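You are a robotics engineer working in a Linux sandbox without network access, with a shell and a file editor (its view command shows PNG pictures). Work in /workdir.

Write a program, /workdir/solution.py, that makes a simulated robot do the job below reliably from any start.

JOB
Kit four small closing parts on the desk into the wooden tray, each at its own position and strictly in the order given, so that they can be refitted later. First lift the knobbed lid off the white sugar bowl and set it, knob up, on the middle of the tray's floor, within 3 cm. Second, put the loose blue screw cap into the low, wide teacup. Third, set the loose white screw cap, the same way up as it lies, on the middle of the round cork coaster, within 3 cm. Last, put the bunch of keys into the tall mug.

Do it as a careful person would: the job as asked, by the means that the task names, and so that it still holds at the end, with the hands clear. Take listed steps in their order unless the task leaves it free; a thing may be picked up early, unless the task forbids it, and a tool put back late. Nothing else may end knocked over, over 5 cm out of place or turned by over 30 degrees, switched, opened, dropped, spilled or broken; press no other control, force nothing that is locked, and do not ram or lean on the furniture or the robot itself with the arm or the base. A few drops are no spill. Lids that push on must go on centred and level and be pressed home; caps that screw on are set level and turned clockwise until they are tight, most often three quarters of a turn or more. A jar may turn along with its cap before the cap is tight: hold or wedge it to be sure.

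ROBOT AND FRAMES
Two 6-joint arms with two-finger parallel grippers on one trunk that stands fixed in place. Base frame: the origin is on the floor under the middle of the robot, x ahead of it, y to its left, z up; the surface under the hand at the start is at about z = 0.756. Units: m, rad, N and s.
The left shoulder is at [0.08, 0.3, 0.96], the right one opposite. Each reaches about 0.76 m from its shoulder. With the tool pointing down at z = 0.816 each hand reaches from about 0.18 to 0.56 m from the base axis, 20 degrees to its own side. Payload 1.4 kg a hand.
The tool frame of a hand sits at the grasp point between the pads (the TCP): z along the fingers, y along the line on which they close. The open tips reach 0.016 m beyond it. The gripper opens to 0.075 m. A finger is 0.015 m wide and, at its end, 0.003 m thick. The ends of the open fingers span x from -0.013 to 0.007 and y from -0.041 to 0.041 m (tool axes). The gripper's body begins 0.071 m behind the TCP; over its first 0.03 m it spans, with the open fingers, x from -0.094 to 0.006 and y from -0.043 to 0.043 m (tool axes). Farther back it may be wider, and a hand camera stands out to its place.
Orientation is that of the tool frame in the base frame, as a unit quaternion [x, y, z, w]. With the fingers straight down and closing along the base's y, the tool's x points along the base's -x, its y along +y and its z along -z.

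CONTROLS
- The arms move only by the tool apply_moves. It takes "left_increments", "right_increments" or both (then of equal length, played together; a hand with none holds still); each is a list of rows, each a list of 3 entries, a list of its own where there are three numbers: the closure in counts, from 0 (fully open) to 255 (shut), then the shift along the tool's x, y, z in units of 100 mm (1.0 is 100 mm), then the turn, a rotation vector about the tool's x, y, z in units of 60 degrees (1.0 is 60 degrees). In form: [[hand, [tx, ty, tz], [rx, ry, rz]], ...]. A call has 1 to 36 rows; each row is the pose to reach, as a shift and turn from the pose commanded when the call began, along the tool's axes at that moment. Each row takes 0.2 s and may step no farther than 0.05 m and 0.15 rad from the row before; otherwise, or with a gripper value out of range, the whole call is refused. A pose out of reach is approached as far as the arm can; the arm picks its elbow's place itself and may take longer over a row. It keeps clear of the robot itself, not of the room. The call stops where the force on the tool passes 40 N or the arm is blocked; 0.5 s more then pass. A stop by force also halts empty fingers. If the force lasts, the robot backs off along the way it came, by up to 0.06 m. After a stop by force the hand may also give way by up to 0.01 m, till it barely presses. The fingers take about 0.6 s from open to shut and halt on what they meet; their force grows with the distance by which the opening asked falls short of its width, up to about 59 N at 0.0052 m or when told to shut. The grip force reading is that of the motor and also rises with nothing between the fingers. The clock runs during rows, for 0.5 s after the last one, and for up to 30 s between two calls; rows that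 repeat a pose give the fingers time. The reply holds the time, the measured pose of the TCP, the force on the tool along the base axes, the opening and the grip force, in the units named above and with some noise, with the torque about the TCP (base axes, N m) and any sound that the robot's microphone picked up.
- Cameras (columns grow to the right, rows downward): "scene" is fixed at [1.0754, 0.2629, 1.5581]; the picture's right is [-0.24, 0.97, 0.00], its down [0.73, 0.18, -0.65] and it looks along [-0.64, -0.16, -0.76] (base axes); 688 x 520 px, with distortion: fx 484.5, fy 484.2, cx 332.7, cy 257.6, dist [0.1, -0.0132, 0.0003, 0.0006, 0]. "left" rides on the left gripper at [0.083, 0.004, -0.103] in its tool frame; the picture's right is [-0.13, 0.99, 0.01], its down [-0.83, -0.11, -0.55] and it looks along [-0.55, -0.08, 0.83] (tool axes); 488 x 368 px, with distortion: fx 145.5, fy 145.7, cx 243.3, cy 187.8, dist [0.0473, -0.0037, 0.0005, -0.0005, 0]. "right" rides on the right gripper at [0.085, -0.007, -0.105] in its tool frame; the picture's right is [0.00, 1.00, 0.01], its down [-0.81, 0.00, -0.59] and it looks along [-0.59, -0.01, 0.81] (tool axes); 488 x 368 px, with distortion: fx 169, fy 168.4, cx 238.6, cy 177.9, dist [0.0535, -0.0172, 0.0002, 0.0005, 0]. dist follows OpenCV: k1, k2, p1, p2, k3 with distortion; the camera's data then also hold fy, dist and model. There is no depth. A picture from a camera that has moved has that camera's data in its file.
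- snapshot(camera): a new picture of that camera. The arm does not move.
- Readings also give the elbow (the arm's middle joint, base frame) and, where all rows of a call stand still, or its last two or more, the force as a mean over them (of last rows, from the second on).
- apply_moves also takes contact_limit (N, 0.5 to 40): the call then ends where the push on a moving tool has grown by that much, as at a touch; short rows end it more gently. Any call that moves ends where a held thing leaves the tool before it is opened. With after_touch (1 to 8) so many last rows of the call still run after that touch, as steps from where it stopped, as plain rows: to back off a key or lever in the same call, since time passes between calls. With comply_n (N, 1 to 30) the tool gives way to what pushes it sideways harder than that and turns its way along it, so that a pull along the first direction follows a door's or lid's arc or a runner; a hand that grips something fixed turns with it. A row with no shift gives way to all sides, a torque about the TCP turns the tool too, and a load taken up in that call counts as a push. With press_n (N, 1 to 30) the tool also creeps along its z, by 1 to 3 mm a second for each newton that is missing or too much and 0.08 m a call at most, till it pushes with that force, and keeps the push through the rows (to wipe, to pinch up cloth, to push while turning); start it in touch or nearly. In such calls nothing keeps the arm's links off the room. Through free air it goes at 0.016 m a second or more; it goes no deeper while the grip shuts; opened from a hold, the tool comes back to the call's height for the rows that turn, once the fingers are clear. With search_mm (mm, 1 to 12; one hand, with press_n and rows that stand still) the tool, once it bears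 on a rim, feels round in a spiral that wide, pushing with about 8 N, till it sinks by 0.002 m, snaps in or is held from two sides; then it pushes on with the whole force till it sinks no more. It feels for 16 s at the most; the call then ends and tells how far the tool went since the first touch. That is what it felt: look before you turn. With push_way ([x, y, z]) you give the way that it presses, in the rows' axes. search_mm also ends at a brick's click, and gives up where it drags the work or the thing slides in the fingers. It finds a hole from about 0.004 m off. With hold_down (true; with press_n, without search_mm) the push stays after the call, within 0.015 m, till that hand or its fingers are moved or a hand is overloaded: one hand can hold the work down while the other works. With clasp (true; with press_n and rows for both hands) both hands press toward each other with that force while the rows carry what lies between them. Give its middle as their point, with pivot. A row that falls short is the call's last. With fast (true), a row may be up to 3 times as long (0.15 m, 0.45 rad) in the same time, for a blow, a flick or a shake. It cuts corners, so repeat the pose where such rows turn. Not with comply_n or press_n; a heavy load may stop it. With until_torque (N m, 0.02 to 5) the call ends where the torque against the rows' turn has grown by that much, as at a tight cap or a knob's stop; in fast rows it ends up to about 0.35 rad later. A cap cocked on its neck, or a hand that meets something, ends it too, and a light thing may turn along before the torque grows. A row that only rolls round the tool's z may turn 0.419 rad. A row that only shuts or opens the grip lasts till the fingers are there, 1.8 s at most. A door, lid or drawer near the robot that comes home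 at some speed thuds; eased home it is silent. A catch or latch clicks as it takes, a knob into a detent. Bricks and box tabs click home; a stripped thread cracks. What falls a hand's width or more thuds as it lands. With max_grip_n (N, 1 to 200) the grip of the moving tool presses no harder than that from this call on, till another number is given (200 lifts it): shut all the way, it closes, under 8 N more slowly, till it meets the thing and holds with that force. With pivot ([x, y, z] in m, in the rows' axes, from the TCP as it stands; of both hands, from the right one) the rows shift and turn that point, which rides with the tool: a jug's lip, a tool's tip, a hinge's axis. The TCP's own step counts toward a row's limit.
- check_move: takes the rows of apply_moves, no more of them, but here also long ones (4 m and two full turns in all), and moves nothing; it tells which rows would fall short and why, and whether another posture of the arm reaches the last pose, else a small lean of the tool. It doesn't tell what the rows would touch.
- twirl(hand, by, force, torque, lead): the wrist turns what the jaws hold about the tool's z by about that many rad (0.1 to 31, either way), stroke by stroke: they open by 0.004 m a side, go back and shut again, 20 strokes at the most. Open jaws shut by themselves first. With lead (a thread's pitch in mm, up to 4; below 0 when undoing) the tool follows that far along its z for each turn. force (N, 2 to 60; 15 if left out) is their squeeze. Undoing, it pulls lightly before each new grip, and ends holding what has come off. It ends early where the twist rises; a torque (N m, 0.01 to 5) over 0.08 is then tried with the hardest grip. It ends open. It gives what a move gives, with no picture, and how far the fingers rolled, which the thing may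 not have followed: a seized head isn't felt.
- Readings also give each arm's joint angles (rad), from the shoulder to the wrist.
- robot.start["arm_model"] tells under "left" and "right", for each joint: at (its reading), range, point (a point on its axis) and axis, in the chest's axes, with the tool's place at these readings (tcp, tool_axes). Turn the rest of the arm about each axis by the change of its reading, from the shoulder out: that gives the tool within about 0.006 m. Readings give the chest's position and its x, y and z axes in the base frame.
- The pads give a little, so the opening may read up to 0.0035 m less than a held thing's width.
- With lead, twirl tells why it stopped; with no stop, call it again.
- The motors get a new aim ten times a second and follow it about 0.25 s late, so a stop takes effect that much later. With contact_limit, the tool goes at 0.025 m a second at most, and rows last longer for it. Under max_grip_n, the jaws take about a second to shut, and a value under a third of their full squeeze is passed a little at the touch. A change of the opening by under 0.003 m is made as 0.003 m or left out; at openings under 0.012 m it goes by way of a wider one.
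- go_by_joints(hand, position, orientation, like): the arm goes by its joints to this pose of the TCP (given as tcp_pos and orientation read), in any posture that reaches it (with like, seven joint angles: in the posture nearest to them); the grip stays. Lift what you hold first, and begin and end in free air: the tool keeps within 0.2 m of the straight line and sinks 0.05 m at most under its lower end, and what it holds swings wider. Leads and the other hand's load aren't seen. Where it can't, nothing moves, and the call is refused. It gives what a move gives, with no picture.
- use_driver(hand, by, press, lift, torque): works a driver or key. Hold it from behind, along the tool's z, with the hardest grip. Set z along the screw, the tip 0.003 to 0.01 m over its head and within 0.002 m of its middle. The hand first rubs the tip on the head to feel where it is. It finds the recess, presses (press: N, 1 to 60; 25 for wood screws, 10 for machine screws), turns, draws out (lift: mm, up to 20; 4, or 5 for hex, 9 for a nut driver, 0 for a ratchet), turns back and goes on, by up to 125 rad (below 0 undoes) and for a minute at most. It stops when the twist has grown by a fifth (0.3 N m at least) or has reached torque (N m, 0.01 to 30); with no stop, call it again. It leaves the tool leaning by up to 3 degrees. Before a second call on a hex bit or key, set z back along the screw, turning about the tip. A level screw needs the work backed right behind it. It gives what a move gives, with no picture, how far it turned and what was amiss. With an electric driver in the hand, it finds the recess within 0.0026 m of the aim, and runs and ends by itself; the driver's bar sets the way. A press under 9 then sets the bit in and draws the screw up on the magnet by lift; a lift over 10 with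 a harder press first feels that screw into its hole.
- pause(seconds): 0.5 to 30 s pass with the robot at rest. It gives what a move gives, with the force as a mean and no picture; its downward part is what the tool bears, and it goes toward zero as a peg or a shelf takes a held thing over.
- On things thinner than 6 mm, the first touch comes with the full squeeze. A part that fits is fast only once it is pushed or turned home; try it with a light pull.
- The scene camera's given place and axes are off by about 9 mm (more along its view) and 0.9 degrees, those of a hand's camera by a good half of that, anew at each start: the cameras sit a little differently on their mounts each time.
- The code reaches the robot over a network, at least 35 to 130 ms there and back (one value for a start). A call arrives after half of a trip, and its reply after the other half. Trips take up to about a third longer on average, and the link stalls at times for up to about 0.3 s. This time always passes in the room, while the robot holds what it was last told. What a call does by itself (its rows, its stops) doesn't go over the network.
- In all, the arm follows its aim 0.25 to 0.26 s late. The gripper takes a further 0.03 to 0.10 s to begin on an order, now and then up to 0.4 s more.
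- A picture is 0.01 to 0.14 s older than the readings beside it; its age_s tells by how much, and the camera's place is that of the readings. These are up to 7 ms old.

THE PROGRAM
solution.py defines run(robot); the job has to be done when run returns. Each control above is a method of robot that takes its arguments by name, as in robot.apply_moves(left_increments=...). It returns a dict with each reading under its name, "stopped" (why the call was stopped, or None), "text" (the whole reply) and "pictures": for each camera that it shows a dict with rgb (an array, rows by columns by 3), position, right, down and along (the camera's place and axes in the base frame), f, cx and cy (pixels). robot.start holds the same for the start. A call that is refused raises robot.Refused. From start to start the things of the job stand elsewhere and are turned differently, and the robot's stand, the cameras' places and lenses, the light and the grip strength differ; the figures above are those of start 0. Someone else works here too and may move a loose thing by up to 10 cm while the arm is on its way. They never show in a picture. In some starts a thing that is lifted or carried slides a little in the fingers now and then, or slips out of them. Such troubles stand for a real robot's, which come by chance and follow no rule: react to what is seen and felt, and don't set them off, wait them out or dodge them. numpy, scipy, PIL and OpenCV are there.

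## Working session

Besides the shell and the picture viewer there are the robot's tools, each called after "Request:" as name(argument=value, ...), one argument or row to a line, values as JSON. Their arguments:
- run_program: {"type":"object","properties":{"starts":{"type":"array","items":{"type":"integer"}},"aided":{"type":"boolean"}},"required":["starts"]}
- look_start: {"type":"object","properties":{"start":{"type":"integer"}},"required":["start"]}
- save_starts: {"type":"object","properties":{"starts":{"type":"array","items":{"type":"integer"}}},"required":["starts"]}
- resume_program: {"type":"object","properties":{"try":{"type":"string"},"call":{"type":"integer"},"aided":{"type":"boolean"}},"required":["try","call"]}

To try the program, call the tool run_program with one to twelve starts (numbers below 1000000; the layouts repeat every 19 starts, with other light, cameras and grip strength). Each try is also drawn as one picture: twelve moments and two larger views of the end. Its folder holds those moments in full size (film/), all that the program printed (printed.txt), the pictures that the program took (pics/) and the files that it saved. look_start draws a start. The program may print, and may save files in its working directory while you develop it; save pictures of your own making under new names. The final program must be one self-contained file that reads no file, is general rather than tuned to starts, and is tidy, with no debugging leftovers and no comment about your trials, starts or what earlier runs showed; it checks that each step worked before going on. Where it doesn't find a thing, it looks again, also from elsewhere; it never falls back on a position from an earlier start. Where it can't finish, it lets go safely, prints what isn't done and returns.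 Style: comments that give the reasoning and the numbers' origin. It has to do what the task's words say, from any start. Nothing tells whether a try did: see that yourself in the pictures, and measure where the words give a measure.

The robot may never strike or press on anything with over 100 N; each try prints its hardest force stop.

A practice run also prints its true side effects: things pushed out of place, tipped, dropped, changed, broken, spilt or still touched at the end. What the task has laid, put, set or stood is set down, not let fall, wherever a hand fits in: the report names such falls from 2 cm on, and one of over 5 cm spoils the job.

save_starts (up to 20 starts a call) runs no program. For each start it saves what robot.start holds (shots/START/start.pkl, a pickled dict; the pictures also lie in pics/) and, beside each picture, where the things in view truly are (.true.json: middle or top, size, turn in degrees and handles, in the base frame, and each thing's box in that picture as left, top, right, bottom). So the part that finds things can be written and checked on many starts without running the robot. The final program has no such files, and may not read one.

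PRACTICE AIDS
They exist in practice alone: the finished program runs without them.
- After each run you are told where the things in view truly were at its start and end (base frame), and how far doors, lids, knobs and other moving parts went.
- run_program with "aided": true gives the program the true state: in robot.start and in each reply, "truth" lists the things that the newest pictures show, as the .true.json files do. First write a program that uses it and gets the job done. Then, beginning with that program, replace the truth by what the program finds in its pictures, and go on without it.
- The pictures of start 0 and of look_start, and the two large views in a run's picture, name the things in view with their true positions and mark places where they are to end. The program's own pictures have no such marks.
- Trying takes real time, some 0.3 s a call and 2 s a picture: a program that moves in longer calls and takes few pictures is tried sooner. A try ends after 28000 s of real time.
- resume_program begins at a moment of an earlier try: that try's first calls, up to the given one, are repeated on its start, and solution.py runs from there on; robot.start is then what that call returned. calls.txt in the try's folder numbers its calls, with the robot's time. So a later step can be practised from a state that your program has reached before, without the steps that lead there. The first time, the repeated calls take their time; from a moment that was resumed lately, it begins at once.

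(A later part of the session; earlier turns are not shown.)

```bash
        self.given = pose(rotation(rotation_vector(axes)), picture["position"])
        self.focal = np.array([picture["f"], picture.get("fy", picture["f"])])
        self.centre = np.array([picture["cx"], picture["cy"]])
        self.distortion = picture.get("dist", np.zeros(5))
        self.side = self.tool = self.mount = None
        self.covered = np.zeros(self.rgb.shape[:2], np.uint8)   # by the robot itself
        # Wood stands out from the desk in green; china and both caps from either in blue.
        self.gradients = [gradient(self.rgb[..., 1]), gradient(self.rgb[..., 2])]

    def blocks(self):
        """The blocks of the belief on which this camera's pose depends."""
        if self.side is None:
            return ["scene"]
        return [f"{self.side} {part}" for part in ("joints", "arm", "seat", "play")]

    def camera(self, belief):
        if self.side is None:
            return nudged(self.given, belief["scene"])
        seat = nudged(np.eye(4), belief[self.side + " seat"])
        return belief.true_tool(self.side, self.tool) @ seat @ self.mount

    def project(self, camera, points):
        local = (points - camera[:3, 3]) @ camera[:3, :3]
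        x, y = np.moveaxis(local[..., :2] / np.maximum(local[..., 2:], 0.002), -1, 0)
        k1, k2, p1, p2, k3 = self.distortion
        r2 = np.minimum(x * x + y * y, 4)   # the lens model holds only as far as the picture goes
        radial = 1 + r2 * (k1 + r2 * (k2 + r2 * k3))
        skew = np.clip(2 * (p1 * y + p2 * x), -0.01, 0.01)
        return np.stack([x * (radial + skew) + p2 * r2,
                         y * (radial + skew) + p1 * r2], -1) * self.focal + self.centre

    def shows(self, pixels):
        """Which pixels (a 2-D array of them) lie in the picture and not behind the robot."""
        inside = ((pixels > 2) & (pixels < np.array(self.rgb.shape[1::-1]) - 3)).all(-1)
        return inside & (sample(self.covered, pixels, cv2.INTER_NEAREST) == 0)

    def cover(self, camera, corners):
        points = fill(corners, 0.05)
        points = points[unit(points - camera[:3, 3]) @ camera[:3, 2] > 0.15]
        if len(points) > 2:
            hull = cv2.convexHull(self.project(camera, points).astype(np.int32))
            cv2.fillConvexPoly(self.covered, hull, 1)
            cv2.polylines(self.covered, [hull], True, 1, 7)

    def edge_normals(self, camera, points, dark):
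        """Pixels of outline points, and the picture's directions across to their darker sides."""
        pixels = self.project(camera, points)
        along = np.cross(dark, unit(points - camera[:3, 3]))
        along = unit(self.project(camera, points + 1e-4 * along) - pixels)
        return pixels, np.c_[-along[:, 1], along[:, 0]]

    def from_above(self, belief, points, relief=None):
        """The picture's colours at a grid of points, and which of them it really shows."""
        camera = self.camera(belief)
        pixels = self.project(camera, points)
        shown = self.shows(pixels)
        if relief is not None:
            shown &= ~relief.hides(points, camera[:3, 3])
        return sample(self.rgb, pixels), shown


def nearest_edges(slopes, pixels, normals, reach):
    """Along each normal: the offset (px) of the likeliest fall in brightness, and its weight."""
    steps = np.arange(-int(5 * reach + 2), int(5 * reach + 2) + 1) * 0.5
    fall = -(sample(slopes, pixels[:, None] + normals[:, None] * steps[:, None])
             * normals[:, None]).sum(-1)
    fall = cv2.GaussianBlur(fall, (5, 1), 1.0)
    before, here, after = fall[:, :-2], fall[:, 1:-1], fall[:, 2:]
    peaks = here * ((here > before) & (here >= after) & (here > 2))   # grain stays under 2 a pixel
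    best = np.arange(len(pixels)), (peaks * np.exp(-0.5 * (steps[1:-1] / reach) ** 2)).argmax(1)
    between = 0.25 * (before - after)[best] / np.minimum((before - 2 * here + after)[best], -1e-6)
    return steps[1:-1][best[1]] + np.clip(between, -0.5, 0.5), np.clip(peaks[best] / 10, 0, 1)


def robust_step(jacobian, offsets, weights, reach, information, strayed):
    """A Gauss-Newton step with Cauchy weights, under a prior from which the fit has strayed."""
    step = np.zeros(len(strayed))
    for _ in range(4):
        weight = weights / (1 + ((offsets - jacobian @ step) / (0.4 * reach)) ** 2)
        total = information + jacobian.T @ (jacobian * weight[:, None])
        step = np.linalg.solve(total, jacobian.T @ (weight * offsets) - information @ strayed)
    return step, total


class Outlines:
    """The outline points of some things that a view should show, and their fit to its edges."""

    def __init__(self, belief, view, names, relief):
        self.view, self.names = view, list(names)
        eye = view.camera(belief)[:3, 3]
        points, dark, self.totals = [], [], []
        for name in self.names:
            frame = thing_pose(belief, name)
            edges = SHAPES[name].outline(apply(inv(frame), eye))
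            own, across = (np.vstack(part) for part in zip(*edges))
            free = ~relief.hides(apply(frame, own)[None], eye, name)[0] if len(own) else []
            points.append(own[free])
            dark.append(across[free])
            self.totals.append(len(own))
        self.owner = np.repeat(np.arange(len(points)), [len(p) for p in points])
        self.channel = np.array([name != "tray" for name in self.names], int)[self.owner]
        self.points, self.dark = points, dark

    def _placed(self, belief):
        frames = [thing_pose(belief, name) for name in self.names]
        return (np.vstack([apply(f, p) for f, p in zip(frames, self.points)]),
                np.vstack([d @ f[:3, :3].T for f, d in zip(frames, self.dark)]))

    def match(self, belief, reach):
        """Normals, offsets to the edges found and their weights, and which points are in view."""
        pixels, normals = self.view.edge_normals(self.view.camera(belief), *self._placed(belief))
        offsets, weights, shown = np.zeros((3, len(pixels)))
        for channel in np.unique(self.channel):
            use = self.channel == channel
            shown[use] = self.view.shows(pixels[None, use])[0]
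            offsets[use], weights[use] = nearest_edges(self.view.gradients[channel], pixels[use],
                                                       normals[use], reach)
        return normals, offsets - EDGE_BIAS_PX, weights * shown, shown > 0

    def support(self, belief):
        """For each thing: points on an edge, points in view, and points in all."""
        _, offsets, weights, shown = self.match(belief, 1.5)
        hits = np.minimum(2 * weights, 1) * np.exp(-(offsets / 1.2) ** 2)
        return {name: (hits[self.owner == k].sum(), shown[self.owner == k].sum(), self.totals[k])
                for k, name in enumerate(self.names)}

    def jacobian(self, belief, blocks):
        """How the points' pixels move with each number in these blocks of the belief."""
        camera, points = self.view.camera(belief), self._placed(belief)[0]
        pixels = self.view.project(camera, points)
        result = np.zeros(pixels.shape + belief.mean.shape)
        for name in blocks:
            for slot in belief.slots[name]:
                other = belief.with_mean(belief.mean + 1e-6 * (np.arange(len(belief.mean)) == slot))
                moved = (self.view.project(camera, self._placed(other)[0]) if name in (*SHAPES, "desk")
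                         else self.view.project(self.view.camera(other), points))
                result[..., slot] = (moved - pixels) / 1e-6
        return result

    def fit(self, prior, mean, reaches, blocks=None):
        """The prior belief updated by the edges near the outlines, starting the search at mean.

        With blocks, only those are fitted and all else is taken as it stands.
        """
        free = np.concatenate([prior.slots[name] for name in blocks or prior.slots])
        information = inv(prior.cov[np.ix_(free, free)])
        belief = copy.deepcopy(prior.with_mean(mean))
        moves = self.jacobian(belief, blocks or self.names + self.view.blocks() + ["desk"])[..., free]
        for reach in reaches:
            normals, offsets, weights, _ = self.match(belief, reach)
            step, total = robust_step(np.einsum("na,nad->nd", normals, moves), offsets, weights,
                                      reach, information, (belief.mean - prior.mean)[free])
            belief.mean[free] += step
        if blocks is None:
            belief.cov = inv(total)
            belief.cov = (belief.cov + belief.cov.T) / 2
        return belief

    def guesses(self, belief):
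        """Means from which to start a fit: the belief's own and, if that may be many pixels off,
        the best of a random search along the six ways in which the picture is least certain."""
        pixels, normals = self.view.edge_normals(self.view.camera(belief), *self._placed(belief))
        use = self.view.shows(pixels[None])[0]
        root = np.linalg.cholesky(belief.cov)
        moves = self.jacobian(belief, self.names + self.view.blocks() + ["desk"])[use] @ root
        if use.sum() < 20 or np.sqrt((moves ** 2).sum((1, 2)).mean()) < 3:
            return [belief.mean]
        ways = np.linalg.svd(moves.reshape(-1, len(root)), full_matrices=False)[2][:6]
        moves = (moves @ ways.T).reshape(-1, 6).astype(np.float32)
        sector = np.round(np.arctan2(normals[use, 1], normals[use, 0]) * 6 / np.pi) % 12
        group = (12 * self.channel[use] + sector).astype(int)
        random = np.random.default_rng(0)
        best = np.zeros((1, 6))
        for spread, slack, keep in ((1.2, 6, 60), (0.4, 3, 30), (0.15, 2, 10), (0.06, 1, 2)):
            draws = best[random.integers(len(best), size=4000)]
            draws = draws + spread * random.standard_normal(draws.shape)
            tried = pixels[use] + (draws @ moves.T).reshape(len(draws), -1, 2)
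            score = -0.5 * (draws ** 2).sum(1)
            for g in np.unique(group):
                nearness = self._edge_map(g // 12, g % 12 * np.pi / 6, slack)
                score += sample(nearness, tried[:, group == g], cv2.INTER_NEAREST).sum(1)
            best = draws[np.argsort(-score)[:keep]]
        return [belief.mean] + list(belief.mean + best @ ways @ root.T)

    def _edge_map(self, channel, angle, slack):
        """Near 1 within slack pixels of an edge that gets darker in that direction."""
        slopes = self.view.gradients[channel]
        fall = -(slopes @ np.array([np.cos(angle), np.sin(angle)], np.float32))
        aside = abs(slopes @ np.array([-np.sin(angle), np.cos(angle)], np.float32))
        strength = np.clip((fall - 1.5 * aside - 1.5) / 6, 0, 1) * (self.view.covered == 0)
        return cv2.GaussianBlur(cv2.dilate(strength, disc(slack)), (0, 0), 0.7 * slack)


def is_confirmed(hits, shown, total):
    return shown >= 0.4 * total and hits >= max(0.5 * shown, 5)


def register(belief, view):
    """The belief updated by a view and the things that it confirms; None if nothing fits."""
    names = [name for name in SHAPES if name in belief.found and SHAPES[name].outline]
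    outlines = Outlines(belief, view, names, Relief(belief))
    if len(outlines.owner) < 20:
        return None
    fits = [outlines.fit(belief, mean, (4, 3, 2, 1.5)) for mean in outlines.guesses(belief)]
    rough = max(fits, key=lambda fit: sum(hits for hits, _, _ in outlines.support(fit).values()))
    # A thing that is no longer where it was must not pull the fit toward stray edges.
    support = {name: count for name, count in outlines.support(rough).items()
               if count[0] > 0.35 * count[1]}
    if sum(hits for hits, _, _ in support.values()) < 20:
        return None
    outlines = Outlines(rough, view, support, Relief(rough))
    result = outlines.fit(belief, rough.mean, (1.5, 1.2))
    support = outlines.support(result)
    return result, {name for name, count in support.items() if name == "tray" or is_confirmed(*count)}


def fit_mount(views, mount):
    """A hand camera's true pose in tool axes, from the open fingers' outline; None if unclear.

    In the mean of several views the fingers stay sharp while the room behind them blurs.
    """
    view = views[0]
    grey = np.mean([v.rgb.mean(2) for v in views], 0)
    points, dark = (np.vstack(part) for part in zip(*finger_outline(FULL_GAP, mount[:3, 3])))
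    spread = np.array([0.006] * 3 + [0.006] * 3)   # given: a good half of 0.9 degrees and 9 mm
    shifts = np.column_stack(combinations(*[np.arange(-14, 15) * 0.0015] * 3))
    normals = view.edge_normals(mount, points, dark)[1]
    fall = -(sample(gradient(grey, 1.5), view.project(mount, points - shifts[:, None])) * normals).sum(-1)
    change = np.r_[0, 0, 0, shifts[np.clip(fall, -2, 5).sum(1).argmax()]]
    slopes = 2 * gradient(grey)   # the fingers are dim, and the mean has little grain
    for reach in (3, 2, 1.5, 1, 1):
        pixels, normals = view.edge_normals(nudged(mount, change), points, dark)
        offsets, weights = nearest_edges(slopes, pixels, normals, reach)
        moves = [(view.project(nudged(mount, change + 1e-6 * way), points) - pixels) / 1e-6
                 for way in np.eye(6)]
        change += robust_step((np.array(moves) * normals).sum(-1).T, offsets - EDGE_BIAS_PX,
                              4 * weights, reach, np.diag(spread ** -2.0), change)[0]
    on_edge = (weights > 0) & (abs(offsets - EDGE_BIAS_PX) < 0.8)
    return nudged(mount, change) if on_edge.mean() > 0.7 else None


E
cat > p4_finding.py <<'E'
# ------------------------------------------------------------------------------------- finding

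SEARCH_MARGIN = 0.25   # parts lie within 0.1 of the tray, and may be moved or roll farther


def peaks(score, count, apart):
    """Rows and columns of the highest scores, at least that many cells apart."""
    rows, columns = np.nonzero((score == cv2.dilate(score, disc(apart))) & (score > 0))
    order = np.argsort(-score[rows, columns])[:count]
    return list(zip(rows[order], columns[order]))


def smooth_over(values, shown, cells):
    """A local mean of the values that are shown."""
    weight = shown.astype(np.float32)
    if values.ndim == 3:
        weight = np.dstack([weight] * values.shape[2])
    return (cv2.GaussianBlur(values * weight, (0, 0), cells)
            / (cv2.GaussianBlur(weight, (0, 0), cells) + 1e-6))


def find_tray(belief, view):
    """Place and yaw of the tray-sized rectangle that best holds the yellowish cells, or None."""
    grid = Grid((0.6, 0), 0.65, 0.005)
    rgb, shown = view.from_above(belief, grid.at_height(belief["desk"][0] + 0.8 * TRAY_SIDE))
    red, green, blue = np.moveaxis(rgb.astype(np.float32), -1, 0)
    # The yellowness of the desk stays under 0.1, that of the tray's wood is over 0.2.
    wood = np.clip(((green - blue) / (green + blue + 20) - 0.15) / 0.05, -1, 1)
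    wood = np.where((red > green) & (red > 50), wood, -1) * shown
    places = Grid((0, 0), 0.32, grid.cell).places
    best = (0.3, None)
    for yaw in np.radians(np.arange(0, 180, 1.5)):
        beyond = (abs(places @ about(Z, yaw)[:2, :2]) - TRAY_HALF).max(-1)
        kernel = (np.where(abs(beyond) < 0.03, -np.sign(beyond), 0.2 * (beyond < 0))).astype(np.float32)
        score = cv2.filter2D(wood, -1, kernel / abs(kernel).sum(), borderType=cv2.BORDER_CONSTANT)
        if score.max() > best[0]:
            best = score.max(), (grid.places[np.unravel_index(score.argmax(), score.shape)], yaw)
    return best[1]


def has_colour(name, rgb):
    """Whether a colour suits the inside of that thing's rim, under any cast of the light."""
    red, green, blue = np.moveaxis(np.asarray(rgb, float), -1, 0)
    blueness = (blue - red) / (blue + red + 20)
    if name == "blue cap":
        return (blueness > 0.13) & (green > 1.15 * red)
    least = -0.35 if name in ("mug", "teacup") else -0.2   # a cup's inside mirrors the wood
    return (blueness > least) & (blueness < 0.13) & (green > 0.72 * red) & (green > 45)


def rim_candidates(belief, view, name, rise):
    """Places where a circle like the thing's rim is brighter inside than outside."""
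    radius, height = SHAPES[name].rim
    grid = Grid(belief["tray"], TRAY_HALF[0] + SEARCH_MARGIN, 0.002)
    rgb, shown = view.from_above(belief, grid.at_height(belief["desk"][0] + rise + height))
    slopes = gradient(rgb[..., 2], 1.0)
    slopes *= (shown / (norm(slopes, axis=-1) + 3))[..., None]
    places = Grid((0, 0), radius + 0.006, grid.cell).places
    ring = np.exp(-0.5 * ((norm(places, axis=-1) - radius - 0.001) / 0.0015) ** 2)
    kernel = (-unit(places) * (ring / ring.sum())[..., None]).astype(np.float32)
    score = sum(cv2.filter2D(slopes[..., k], -1, kernel[..., k]) for k in (0, 1))
    coloured = has_colour(name, rgb).astype(np.float32)
    score *= smooth_over(coloured, shown, 0.4 * radius / grid.cell) > 0.6
    score *= (score > 0.2) & (beyond_tray(belief, grid.places) < SEARCH_MARGIN)
    return [grid.places[cell] for cell in peaks(score, 5, 5)]


def is_taken(belief, view, name, others):
    """Whether the thing's rim, as the view sees it, is really the rim of one of the others."""
    eye = view.camera(belief)[:3, 3]
    ray = apply(thing_pose(belief, name), SHAPES[name].rim[1] * Z) - eye
    for other in others:
        if SHAPES[other].rim:
            middle = apply(thing_pose(belief, other), SHAPES[other].rim[1] * Z)
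            if norm(eye + ray * (middle[2] - eye[2]) / ray[2] - middle) < SHAPES[other].rim[0]:
                return True
    return False


def find_round(belief, view, name, confirmed):
    """The best fit of a round thing's whole outline: its quality and its numbers, or None."""
    relief = Relief(belief, without=set(SHAPES) - confirmed)
    starts = [(place, float(floor_rise(belief, place)))
              for place in rim_candidates(belief, view, name, TRAY_FLOOR / 2)]
    if name == "lid":
        starts += [(place, LID_SEAT) for place in rim_candidates(belief, view, name, LID_SEAT)
                   if beyond_tray(belief, place) > 0]
    fits = []
    for place, rise in starts:
        names = [name, "bowl"] if rise == LID_SEAT else [name]
        if name == "lid" and "bowl" not in (*names, *belief.found):
            continue   # until the bowl has been seen, the lid is looked for on it
        trial = copy.deepcopy(belief)
        for part in names:
            trial.place(part, trial[name] if part == "bowl" else place, rise * (part == name))
            outlines = Outlines(trial, view, [part], relief)
            trial = outlines.fit(trial, trial.mean, (4, 3, 2, 1.5) if part == name else (1.5,), [part])
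        support = Outlines(trial, view, names, relief).support(trial)
        hits, shown, _ = np.sum(list(support.values()), 0)
        if (is_confirmed(*support[name]) and hits > 0.6 * shown and abs(trial[name][4] - 1) < 0.1
                and not is_taken(trial, view, name, confirmed)):
            fits.append((hits / (shown + 10) - 2 * abs(trial[name][4] - 1), trial[name]))
    return max(fits, key=lambda fit: fit[0], default=None)


def floor_view(belief, view, grid, name):
    """The bare desk and tray floor from above, where the view shows them steeply enough."""
    bare = copy.copy(belief)
    bare.found = belief.found - {name}
    relief = Relief(bare)
    points = grid.at_height(relief.desk + floor_rise(bare, grid.places) + SHAPES[name].top[1][0] * 0.6)
    rgb, shown = view.from_above(belief, points, relief)
    shown &= sample(relief.height, relief.grid.cells(points)) < points[..., 2]
    shown &= unit(view.camera(belief)[:3, 3] - points)[..., 2] > 0.45
    shown &= beyond_tray(belief, grid.places) < SEARCH_MARGIN
    return rgb, cv2.erode(shown.astype(np.uint8), disc(round(0.004 / grid.cell))) > 0


def find_coaster(belief, view):
    """The coaster's place, or None. Cork has the tray's colour, but is speckled in all directions."""
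    grid = Grid(belief["tray"], 0.4, 0.002)
    rgb, shown = floor_view(belief, view, grid, "coaster")
    colour = np.log(rgb.astype(np.float32) + 10)
    gx, gy = np.moveaxis(gradient(colour[..., 1] + colour[..., 2], 0.5), -1, 0)
    xx, xy, yy = (smooth_over(product, shown, 1.5) for product in (gx * gx, gx * gy, gy * gy))
    speckle = 0.5 * np.log(np.maximum((xx + yy) / 2 - np.hypot((xx - yy) / 2, xy), 0) + 1e-5)
    warm = (colour[..., 1] - colour[..., 2] > 0.15) & (colour[..., 0] > colour[..., 1])
    radius = norm(Grid((0, 0), COASTER_RADIUS + 0.016, grid.cell).places, axis=-1)
    zones = [radius < COASTER_RADIUS, (radius >= COASTER_RADIUS) & (radius < COASTER_RADIUS + 0.016)]

    def mean(values, zone):
        return cv2.filter2D((values * shown).astype(np.float32), -1, (zone / zone.sum()).astype(np.float32))

    inner, outer = (mean(1, zone) + 1e-4 for zone in zones)
    score = mean(speckle, zones[0]) / inner - mean(speckle, zones[1]) / outer
    score *= (inner > 0.6) & (outer > 0.35) & (mean(warm, zones[0]) > 0.7 * inner)
    cell = np.unravel_index(score.argmax(), score.shape)
    note("coaster", score[cell], grid.places[cell])
    return grid.places[cell] if score[cell] > 0.6 else None


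def keys_template(cell, yaw, mirrored):
    """The keys' look from above in the three measures of KEY_LOOKS, and a round window."""
    per_mm, half = 2, 44
    image = np.zeros((2 * half * per_mm + 1,) * 2 + (3,), np.float32)

    def cells(points):
        return np.round((np.array(points) * [1, -1 if mirrored else 1] + half) * per_mm).astype(np.int32)

    cv2.circle(image, cells(KEY_RING[0]).tolist(), round(KEY_RING[1] * per_mm), KEY_LOOKS["steel"], 2)
    for look, blades in KEY_BLADES.items():
        cv2.polylines(image, cells(blades), False, KEY_LOOKS[look], 8 * per_mm)
    for look, corners in KEY_HEADS.items():
        cv2.fillPoly(image, [cells(corners)], KEY_LOOKS[look])
    places = Grid((0, 0), (half - 2) / 1000, cell).places
    image = sample(cv2.GaussianBlur(image, (0, 0), 600 * cell * per_mm),
                   (1000 * places @ about(Z, yaw)[:2, :2] + half) * per_mm)
    window = (norm(places, axis=-1) < (half - 2) / 1000).astype(np.float32)
    image = (image - image[window > 0].mean(0)) * window[..., None]
    return image / np.sqrt((image ** 2).sum((0, 1))), window


def match_keys(belief, view, grid, yaws, sides):
    """The best correlation of the keys' look with the view: score, place, yaw and mirroring."""
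    rgb, shown = floor_view(belief, view, grid, "keys")
    filled = np.where(shown[..., None], rgb, smooth_over(rgb, shown, 0.015 / grid.cell))
    ground = cv2.medianBlur(filled.astype(np.uint8), 2 * round(0.04 / grid.cell) + 1)
    red, green, blue = np.moveaxis(np.log((rgb + np.float32(12)) / (ground + np.float32(12))), -1, 0)
    looks = [np.clip(look, -limit, limit) * shown
             for look, limit in ((blue - red, 1.2), (green - red, 0.6), (green, 0.8))]
    window = keys_template(grid.cell, 0, False)[1]
    # The small constant keeps a blank patch of wood from correlating by its grain alone.
    scales = [np.sqrt(np.maximum(cv2.filter2D(look ** 2, -1, window)
                                 - cv2.filter2D(look, -1, window) ** 2 / window.sum(), 0)
                      + 0.03 ** 2 * window.sum()) for look in looks]
    on_tray = beyond_tray(belief, grid.places) < 0
    best = (-1,)
    for yaw, mirrored in itertools.product(yaws, sides):
        template = keys_template(grid.cell, yaw, mirrored)[0]
        cool, grey, bright = (cv2.filter2D(looks[k], -1, template[..., k]) / scales[k] for k in range(3))
        # Metal is brighter than the dark desk, but no brighter than the tray.
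        score = np.where(on_tray, (cool + grey) / 2, (cool + grey + bright) / 3)
        cell = np.unravel_index(score.argmax(), score.shape)
        if score[cell] > best[0]:
            best = score[cell], grid.places[cell], yaw, mirrored
    return best


def find_keys(belief, view):
    """The keys' place and yaw and whether they lie on their other face, or None."""
    grids = [Grid(belief["tray"], TRAY_HALF[0] + SEARCH_MARGIN, 0.002)]
    if "keys" in belief.found:
        grids.insert(0, Grid(belief["keys"], 0.08, 0.002))
    for grid in grids:
        _, place, yaw, _ = match_keys(belief, view, grid, np.radians(np.arange(0, 360, 12)), (False, True))
        score, *found = match_keys(belief, view, Grid(place, 0.07, 0.001),
                                   yaw + np.radians(np.arange(-12, 13, 2)), (False, True))
        note("keys", score, found)
        if score > 0.55:
            return found
    return None


class Sight:
    """All that the pictures have told so far."""

    def __init__(self):
        self.belief = Belief()
        self.keys_mirrored = False

    def take_in(self, view, wanted):
        """Update the belief by a view, search it for the wanted things that aren't where they
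        were, and return the names of the things that it shows."""
        if view.side:
            self.belief.reset(view.side + " play", np.zeros(6), HAND_PLAY)
        for name in self.belief.found:   # anything may have been nudged since the last picture
            self.belief.loosen(name, [0.0003, 0.0003, 0, 0.0005, 0])
        result = register(self.belief, view) if "tray" in self.belief.found else None
        if view.side is None and (result is None or "tray" not in result[1]):
            tray = find_tray(self.belief, view)
            if tray is not None:
                self.belief.place("tray", tray[0], 0, tray[1])
                result = register(self.belief, view)
        if result is None:
            return set()
        if self._search_round(view, *result, wanted):
            result = register(self.belief, view) or result
        self.belief, seen = result
        return seen | self._search_flat(view, wanted)

    def _search_round(self, view, fitted, confirmed, wanted):
        """Find the missing round things, the clearest first, since their rims look alike."""
        confirmed = set(confirmed)
        missing = [name for name in SHAPES if name in wanted and SHAPES[name].rim and name not in confirmed]
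        any_found = False
        while missing:
            fits = {name: fit for name in missing if (fit := find_round(fitted, view, name, confirmed))}
            note("round", fits)
            missing = sorted(fits, key=lambda name: -fits[name][0])
            if missing:
                name = missing.pop(0)
                numbers = fits[name][1]
                on_bowl = name == "lid" and numbers[2] > LID_SEAT / 2
                fitted.place(name, numbers, LID_SEAT if on_bowl else float(floor_rise(fitted, numbers)))
                if on_bowl:
                    fitted.place("bowl", numbers, 0)
                confirmed.add(name)
                self.belief, any_found = fitted, True
        return any_found

    def _search_flat(self, view, wanted):
        seen = set()
        if "coaster" in wanted and (place := find_coaster(self.belief, view)) is not None:
            self.belief.place("coaster", place, TRAY_FLOOR * (beyond_tray(self.belief, place) < 0))
            seen.add("coaster")
        if "keys" in wanted and (keys := find_keys(self.belief, view)) is not None:
            place, yaw, self.keys_mirrored = keys
            self.belief.place("keys", place, float(floor_rise(self.belief, place)), yaw)
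            seen.add("keys")
        return seen


E
cd ..; cat > build.sh <<'E'
#!/bin/bash
# dev build: dev/sol.py keeps the note() hooks; final.py has them stripped
cd /workdir; cat src/p?_*.py > dev/sol.py; printf '\ndef note(*a): pass\n' >> dev/sol.py
cat src/p?_*.py | grep -v '^ *note(' > final.py
E
chmod +x build.sh; ./build.sh; cat > dev/e1.py <<'E'
import sys,pickle,json,time,numpy as np,sol
from sol import *
np.set_printoptions(precision=1,suppress=True,linewidth=200)
def truth(tr):
    o={};caps=[]
    for t in tr:
        k={'wooden tray':'tray','teacup':'teacup','mug':'mug','bottle cap':'cap','sugar bowl lid':'lid','sugar bowl':'bowl','coaster':'coaster','bunch of keys':'keys'}.get(t['name'])
        if k is None or t['centre'][2]>0.94: continue
        c=np.array(t['centre']);yaw=np.radians(t['yaw']);c[2]=t['foot_top_z'][0];c-=about(Z,yaw)[:,0]*dict(teacup=0.0118,mug=0.0181).get(k,0)
        o.setdefault(k,[]).append(np.r_[c,yaw,t.get('tilt',0)])
    return o
def errors(b,tr,align=True):
    T=truth(tr);t=T['tray'][0];e=b['tray'];dy=(t[3]-e[3]+np.pi/2)%np.pi-np.pi/2;o={}
    for n in sorted(b.found):
        k='cap' if 'cap' in n else n
        if k not in T or n=='tray': continue
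        p=t[:2]+about(Z,dy)[:2,:2]@(b[n][:2]-e[:2]) if align else b[n][:2]
        o[n]=round(min(norm(p-q[:2]) for q in T[k])*1000,1)
        if n=='keys': o['kyaw']=round(np.degrees((b[n][3]+dy-T[k][0][3]+np.pi)%(2*np.pi)-np.pi))
    return {k:float(v) for k,v in o.items()}
if __name__=='__main__':
  for i in map(int,sys.argv[1:]):
    d=pickle.load(open(f'/workdir/shots/{i}/start.pkl','rb'));tr=json.load(open(f'/workdir/shots/{i}/pics/000_scene.true.json'))['things']
    N=[];sol.note=lambda *a:N.append(a)
    t=time.time();s=Sight();seen=s.take_in(View(d['pictures']['scene']),set(SHAPES))
    r=[a[1] for a in N if a[0]=='round']
    print(i,f'{time.time()-t:.0f}s','miss',set(SHAPES)-seen,' '.join(f'{k[:4]} {v}' for k,v in errors(s.belief,tr).items()),'|',' '.join(f'{a[0][0]}{a[1]:.2f}' for a in N if a[0]!='round'),' '.join(f'{k[0]}{v[0]:.2f}' for k,v in r[0].items()) if r else '')
E
cd dev; export OMP_NUM_THREADS=1; python3 e1.py 0 1 2 3 4 5 6 7 8 9 > /tmp/a.txt 2>&1 & python3 e1.py 10 11 12 13 14 15 16 17 18 19 > /tmp/b.txt 2>&1; wait; cat /tmp/a.txt /tmp/b.txt
```

```text
0 5s miss {'mug'} blue 2.3 bowl 2.4 coas 0.7 keys 1.7 kyaw 3.0 lid 2.5 teac 2.0 whit 2.8 | c0.63 k0.79 t0.76 l0.72 b0.72 w0.73
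1 5s miss {'mug'} blue 2.5 bowl 3.8 coas 9.0 keys 3.6 kyaw 2.0 lid 2.8 teac 1.6 whit 3.8 | c0.72 k0.77 m0.54 t0.75 l0.74 b0.71 w0.72
2 5s miss {'mug'} blue 1.6 bowl 2.6 coas 9.6 keys 3.1 kyaw 2.0 lid 2.0 teac 0.8 whit 1.9 | c0.68 k0.76 t0.74 l0.77 b0.71 w0.73
3 5s miss {'mug'} blue 3.3 bowl 3.9 coas 8.6 keys 2.9 kyaw 1.0 lid 2.4 teac 2.0 whit 3.9 | c0.78 k0.74 t0.79 l0.79 b0.73 w0.73
4 5s miss set() blue 3.2 bowl 2.8 coas 3.8 keys 264.9 kyaw 104.0 lid 3.1 mug 2.3 teac 0.4 whit 3.2 | c0.64 k0.59 m0.61 t0.69 l0.70 b0.72 w0.73
5 5s miss {'mug'} blue 1.3 bowl 2.9 coas 8.1 keys 1.7 kyaw 2.0 lid 2.5 teac 2.1 whit 2.9 | c0.98 k0.78 t0.76 l0.66 b0.73 w0.72
6 4s miss {'mug'} blue 4.5 bowl 5.1 coas 288.6 keys 3.1 kyaw -1.0 lid 5.3 teac 320.0 whit 5.3 | c0.64 k0.79 t0.62 l0.71 b0.63 w0.71
7 4s miss {'mug'} blue 1.7 bowl 2.1 coas 4.8 keys 2.9 kyaw -3.0 lid 1.9 teac 1.8 whit 1.9 | c0.82 k0.69 t0.72 l0.76 b0.73 w0.72
8 5s miss set() blue 1.2 bowl 1.0 coas 0.4 keys 0.1 kyaw 0.0 lid 1.1 mug 1.3 teac 0.1 whit 0.7 | c0.86 k0.73 m0.77 t0.77 l0.73 b0.70 w0.71
9 5s miss set() blue 2.2 bowl 1.6 coas 3.4 keys 2.6 kyaw -1.0 lid 1.8 mug 0.3 teac 0.8 whit 2.5 | c0.96 k0.73 m0.72 t0.77 l0.75 b0.72 w0.73
10 5s miss set() blue 1.7 bowl 1.9 coas 237.3 keys 3.7 kyaw 3.0 lid 1.7 mug 1.3 teac 1.0 whit 1.5 | c0.80 k0.77 m0.79 t0.73 l0.74 b0.72 w0.73
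11 5s miss {'mug'} blue 1.3 bowl 1.6 coas 17.7 keys 1.0 kyaw 1.0 lid 1.5 teac 0.3 whit 2.7 | c0.70 k0.80 t0.80 l0.75 b0.72 w0.72
12 5s miss set() blue 3.1 coas 3.1 keys 3.2 kyaw 1.0 lid 2.6 mug 0.9 teac 0.7 whit 2.5 | c0.70 k0.78 m0.81 t0.81 l0.77 b0.73 w0.73
13 4s miss {'mug'} blue 0.4 bowl 1.1 coas 2.7 keys 291.4 kyaw 65.0 lid 1.2 teac 0.9 whit 1.1 | c0.94 k0.58 t0.76 l0.74 b0.72 w0.73
14 5s miss {'mug'} blue 1.9 bowl 2.2 coas 239.9 keys 5.7 kyaw 2.0 lid 2.2 teac 1.4 whit 2.3 | c0.97 k0.79 t0.76 l0.74 b0.73 w0.72
15 4s miss {'mug'} blue 5.3 bowl 5.4 coas 2.9 keys 3.0 kyaw -2.0 lid 5.2 teac 274.9 whit 4.9 | c0.80 k0.71 t0.73 l0.74 b0.73 w0.72
16 5s miss set() blue 0.4 bowl 1.6 coas 4.2 keys 0.9 kyaw 2.0 lid 1.2 mug 0.8 teac 0.1 whit 1.3 | c0.96 k0.77 m0.70 t0.74 l0.73 b0.71 w0.73
17 4s miss {'mug'} blue 2.6 bowl 4.3 coas 3.4 keys 2.1 kyaw 4.0 lid 3.5 teac 1.9 whit 3.2 | c0.87 k0.77 t0.75 l0.66 b0.73 w0.73
18 5s miss {'mug'} blue 0.9 bowl 1.9 coas 226.5 keys 9.3 kyaw 0.0 lid 1.3 teac 1.2 whit 1.7 | c1.09 k0.71 t0.75 l0.72 b0.73 w0.72
19 5s miss set() blue 2.0 bowl 1.8 coas 7.2 keys 2.2 kyaw 3.0 lid 2.5 mug 0.5 teac 1.8 whit 2.5 | c0.62 k0.80 m0.77 t0.70 l0.65 b0.72 w0.73
```

```bash
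cd /workdir; ls . src dev runs | head -150; cat build.sh; wc src/*; cat src/p1_geometry.py
```

```text
.:
build.sh
dev
final.py
pics
runs
shots
solution.py
src
start0
tab.py
v

dev:
S.json
__pycache__
base0.py
collect1.py
collect2.py
e1.py
exp1.py
fing.py
mount.pkl
reg.pkl
shape.py
show1.py
sol.py
t1.py
t10.py
t2.py
t3.py
t4.py
t5.py
t6.py
t7.py
t8.py
t9.py
truecam.py
vu.py

runs:
002_start0
003_start1
003_start19
004_start19
005_start0
006_start21
006_start22
006_start23
006_start25
006_start26
006_start27
006_start29
006_start31
006_start33

src:
p1_geometry.py
p2_shapes.py
p3_seeing.py
p4_finding.py
#!/bin/bash
# dev build: dev/sol.py keeps the note() hooks; final.py has them stripped
cd /workdir; cat src/p?_*.py > dev/sol.py; printf '\ndef note(*a): pass\n' >> dev/sol.py
cat src/p?_*.py | grep -v '^ *note(' > final.py
  216  1222  9183 src/p1_geometry.py
  247  1404 11350 src/p2_shapes.py
  307  1965 16483 src/p3_seeing.py
  262  1705 13795 src/p4_finding.py
 1032  6296 50811 total
"""Kit the sugar bowl's lid, two screw caps and a bunch of keys into the wooden tray.

Seeing:   outlines of the tray and the crockery are fitted to the edges in every picture. One
          Kalman filter holds the things' places together with the errors of the scene camera
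          and of the arms' readings, so each picture also tells where the hand truly is.
Planning: the goals lie near the end of the arms' reach, so the tool has to lean. Grips and
          releases are chosen from many leans against a height map of all that was seen.
Doing:    look, grip, check the grip, look again, set down, and check by sight; a part that was
          moved, missed or lost is searched for and taken again.

Units are m, rad and N unless a name says otherwise. Poses are 4 x 4 matrices in the base frame.
"""
import copy
import itertools
from collections import namedtuple

import cv2
import numpy as np
from numpy.linalg import inv, norm
from scipy.spatial.transform import Rotation

# ------------------------------------------------------------------------------------ geometry

X, Y, Z = np.eye(3)


def unit(v):
    return v / np.maximum(norm(v, axis=-1, keepdims=True), 1e-12)


def rotation(vector):
    return Rotation.from_rotvec(vector).as_matrix()


def rotation_vector(matrix):
    return Rotation.from_matrix(matrix).as_rotvec()


def about(axis, angle):
    return rotation(np.multiply.outer(angle, axis))


def pose(axes, place):
    result = np.zeros(np.broadcast_shapes(np.shape(axes)[:-2], np.shape(place)[:-1]) + (4, 4))
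    result[..., :3, :3], result[..., :3, 3], result[..., 3, 3] = axes, place, 1
    return result


def shifted(frame, shift):
    return pose(frame[..., :3, :3], frame[..., :3, 3] + shift)


def nudged(frame, change):
    """The pose turned about its own origin by change[:3] and shifted by change[3:]."""
    return pose(rotation(change[:3]) @ frame[:3, :3], frame[:3, 3] + change[3:])


def difference(a, b):
    """The change that nudges pose b onto pose a."""
    return np.r_[rotation_vector(a[:3, :3] @ b[:3, :3].T), a[:3, 3] - b[:3, 3]]


def apply(frame, points):
    """Points taken from a frame (or from each of a stack of frames) into its parent."""
    place = frame[:3, 3] if frame.ndim == 2 else frame[:, None, :3, 3]
    return np.asarray(points) @ np.swapaxes(frame[..., :3, :3], -1, -2) + place


def combinations(*values):
    return [v.ravel() for v in np.meshgrid(*values, indexing="ij")]


def circle(radius, height, count):
    angle = np.arange(count) * 2 * np.pi / count
    return np.c_[radius * np.cos(angle), radius * np.sin(angle), np.full(count, height)]


def disc(radius_cells):
    return cv2.getStructuringElement(cv2.MORPH_ELLIPSE, (2 * radius_cells + 1,) * 2)


def sample(image, where, how=cv2.INTER_LINEAR):
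    """The image's values at a two-dimensional array of (column, row) places."""
    return cv2.remap(image, where.astype(np.float32), None, how, borderMode=cv2.BORDER_REPLICATE)


# ------------------------------------------------------------------------------------ the arms

# Link sizes as robot.start["arm_model"] gives them. Angles here have the right arm's signs for
# both arms, and the fifth is counted from the straight wrist.
SIDES = ("left", "right")
ARM_AXIS = {"left": np.array([0.06, 0.3, 0.96]), "right": np.array([0.06, -0.3, 0.96])}
SHOULDER, UPPER_ARM, FOREARM, WRIST_LINK = 0.02, 0.264, 0.2523, 0.074
STRAIGHT_ELBOW = 0.2402
WRIST_TO_TCP = np.array([0.0442, 0, 0.166])
LEAST_BEND = 0.15   # the elbow is kept this far from straight
LONGEST = np.sqrt(UPPER_ARM ** 2 + FOREARM ** 2 + 2 * UPPER_ARM * FOREARM * np.cos(LEAST_BEND))
JOINT_LOW = np.array([-1.6, -0.9, 0.0, -1.5, -1.4, -2.03])   # a little inside the given ranges
JOINT_HIGH = np.array([1.6, 2.0, 2.9, 1.5, 1.4, 2.03])


def arm_points(side, joints):
    """Shoulder, elbow, fourth joint and wrist centre."""
    q1, q2, q3, q4 = np.moveaxis(joints, -1, 0)[:4]
    outward = np.stack([np.cos(q1), np.sin(q1), np.zeros_like(q1)], -1)
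    points = [ARM_AXIS[side] + SHOULDER * outward]
    for length, slope in ((UPPER_ARM, q2), (FOREARM, q2 + q3 - STRAIGHT_ELBOW),
                          (WRIST_LINK, q2 + q3 + q4)):
        slope = np.asarray(slope)[..., None]
        points.append(points[-1] + length * (np.sin(slope) * outward + np.cos(slope) * Z))
    return points


def tool_pose(side, joints):
    q1, q2, q3, q4, q5, q6 = np.moveaxis(joints, -1, 0)
    axes = about(Z, q1) @ about(Y, q2 + q3 + q4) @ about(X, q5) @ about(Z, q6)
    return pose(axes, arm_points(side, joints)[-1] + axes @ WRIST_TO_TCP)


def solve_arm(side, tool):
    """Joint angles for tool poses, and the room (m) left to the nearest limit; below 0 if none."""
    axes = tool[..., :3, :3]
    wrist = tool[..., :3, 3] - axes @ WRIST_TO_TCP - ARM_AXIS[side]
    q1 = np.arctan2(wrist[..., 1], wrist[..., 0])
    local = about(Z, -q1) @ axes
    slope = np.arctan2(local[..., 0, 2], local[..., 2, 2]) % (2 * np.pi)
    q5 = -np.arcsin(np.clip(local[..., 1, 2], -1, 1))
    q6 = np.arctan2(local[..., 1, 0], local[..., 1, 1])
    out = norm(wrist[..., :2], axis=-1) - SHOULDER - WRIST_LINK * np.sin(slope)
    up = wrist[..., 2] - WRIST_LINK * np.cos(slope)
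    span = np.hypot(out, up)
    bend = np.arccos(np.clip((np.minimum(span, LONGEST) ** 2 - UPPER_ARM ** 2 - FOREARM ** 2)
                             / (2 * UPPER_ARM * FOREARM), -1, 1))
    q2 = np.arctan2(out, up) - np.arctan2(FOREARM * np.sin(bend),
                                          UPPER_ARM + FOREARM * np.cos(bend))
    q3 = bend + STRAIGHT_ELBOW
    joints = np.stack([q1, q2, q3, slope - q2 - q3, q5, q6], -1)
    turn_left = np.minimum(joints - JOINT_LOW, JOINT_HIGH - joints).min(-1)
    room = np.minimum(LONGEST - span, 0.15 * turn_left)   # a radian counts as a hand's length
    return np.clip(joints, JOINT_LOW, JOINT_HIGH), room


def sag(joints):
    """How far each joint gives under the arm's weight, unseen by its motor.

    The lever arms follow from the posture; the factors are measured with the hand cameras.
    """
    _, q2, q3, q4, q5, _ = joints
    slope = q2 + q3 + q4
    shoulder = 0.0059 * np.sin(q2) + 0.0035 * np.sin(q2 + q3 - STRAIGHT_ELBOW)
    return np.array([0, shoulder, 0, 0.009 * np.sin(slope) - 0.003,
                     0.011 * np.sin(q5) * np.cos(slope), 0])


def heading_to(side, place):
    offset = np.asarray(place)[..., :2] - ARM_AXIS[side][:2]
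    return np.arctan2(offset[..., 1], offset[..., 0])


def leaning(heading, lean, roll=0.0):
    """Tool axes that lean from straight down toward a heading; unrolled, the jaws close level."""
    return about(Z, heading) @ about(Y, np.pi - lean) @ about(Z, roll)


# The hand in tool axes: the given figures, filled in from pictures of the gripper. Of a finger,
# y counts outward from its pad.
FULL_GAP = 0.075
FINGER = np.array([[-0.072, 0.003, -0.058], [-0.007, 0.000, 0.016],
                   [-0.072, 0.020, -0.058], [-0.007, 0.003, 0.016],
                   [0.008, 0.003, -0.058], [0.008, 0.000, 0.0105],
                   [0.008, 0.023, -0.058], [0.008, 0.003, 0.0105]])
FINGER_OUTER_EDGE = np.array([[7.9, 1.9, 11.0], [8.1, 6.2, -14.4], [8.4, 7.1, -17.9],
                              [8.4, 21.4, -52.1]]) / 1000
FINGER_INNER_EDGE = np.array([[-6.9, -0.1, 11.2], [-17.0, -0.2, -0.2],
                              [-34.8, 0.9, -20.5], [-45.9, 1.7, -32.4]]) / 1000
PAD_END = np.array([0.0, 0, 0.013])          # the middle of a pad's end
PAD_AXIS = np.array([0.375, 0, 0.927])       # the pads slant 22 degrees toward the camera


def block(low, high):
    return np.array(list(itertools.product(*zip(low, high))), float)


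def gripper_blocks(gap):
    """Corners of the two fingers, their two slides, the body's plate and its motor."""
    half = [FINGER, block([-0.095, -0.02, -0.071], [0.008, 0.024, -0.058])]
    moving = [(part + gap / 2 * Y) * [1, sign, 1] for part in half for sign in (-1, 1)]
    return moving + [block([-0.09, -0.048, -0.092], [0.002, 0.048, -0.071]),
                     block([-0.075, -0.031, -0.16], [-0.013, 0.031, -0.092])]


def rear_blocks(mount):
    """Corners of the wrist, the camera's bracket and its housing, which lies behind the lens."""
    return [block([-0.089, -0.045, -0.24], [0.001, 0.045, -0.15]),
            block([-0.013, -0.006, -0.126], [0.085, 0.006, -0.114]),
            apply(mount, block([-0.018, -0.012, -0.032], [0.018, 0.012, -0.002]))]


def fill(corners, spacing):
    """A lattice of points through a block, about that far apart."""
    points = corners.reshape(2, 2, 2, 3)
    for axis in range(3):
        low, high = np.take(points, 0, axis), np.take(points, 1, axis)
        count = int(norm(high - low, axis=-1).mean() / spacing) + 2
        points = np.linspace(low, high, count, axis=axis)
    return points.reshape(-1, 3)


def hand_points(gap, mount):
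    """Points of the fingers and of the rest of the hand."""
    blocks = gripper_blocks(gap) + rear_blocks(mount)
    spacings = (0.009, 0.009, 0.02, 0.02, 0.025, 0.04, 0.05, 0.015, 0.015)
    parts = [fill(corners, spacing) for corners, spacing in zip(blocks, spacings)]
    return np.vstack(parts[:2]), np.vstack(parts[2:])
```

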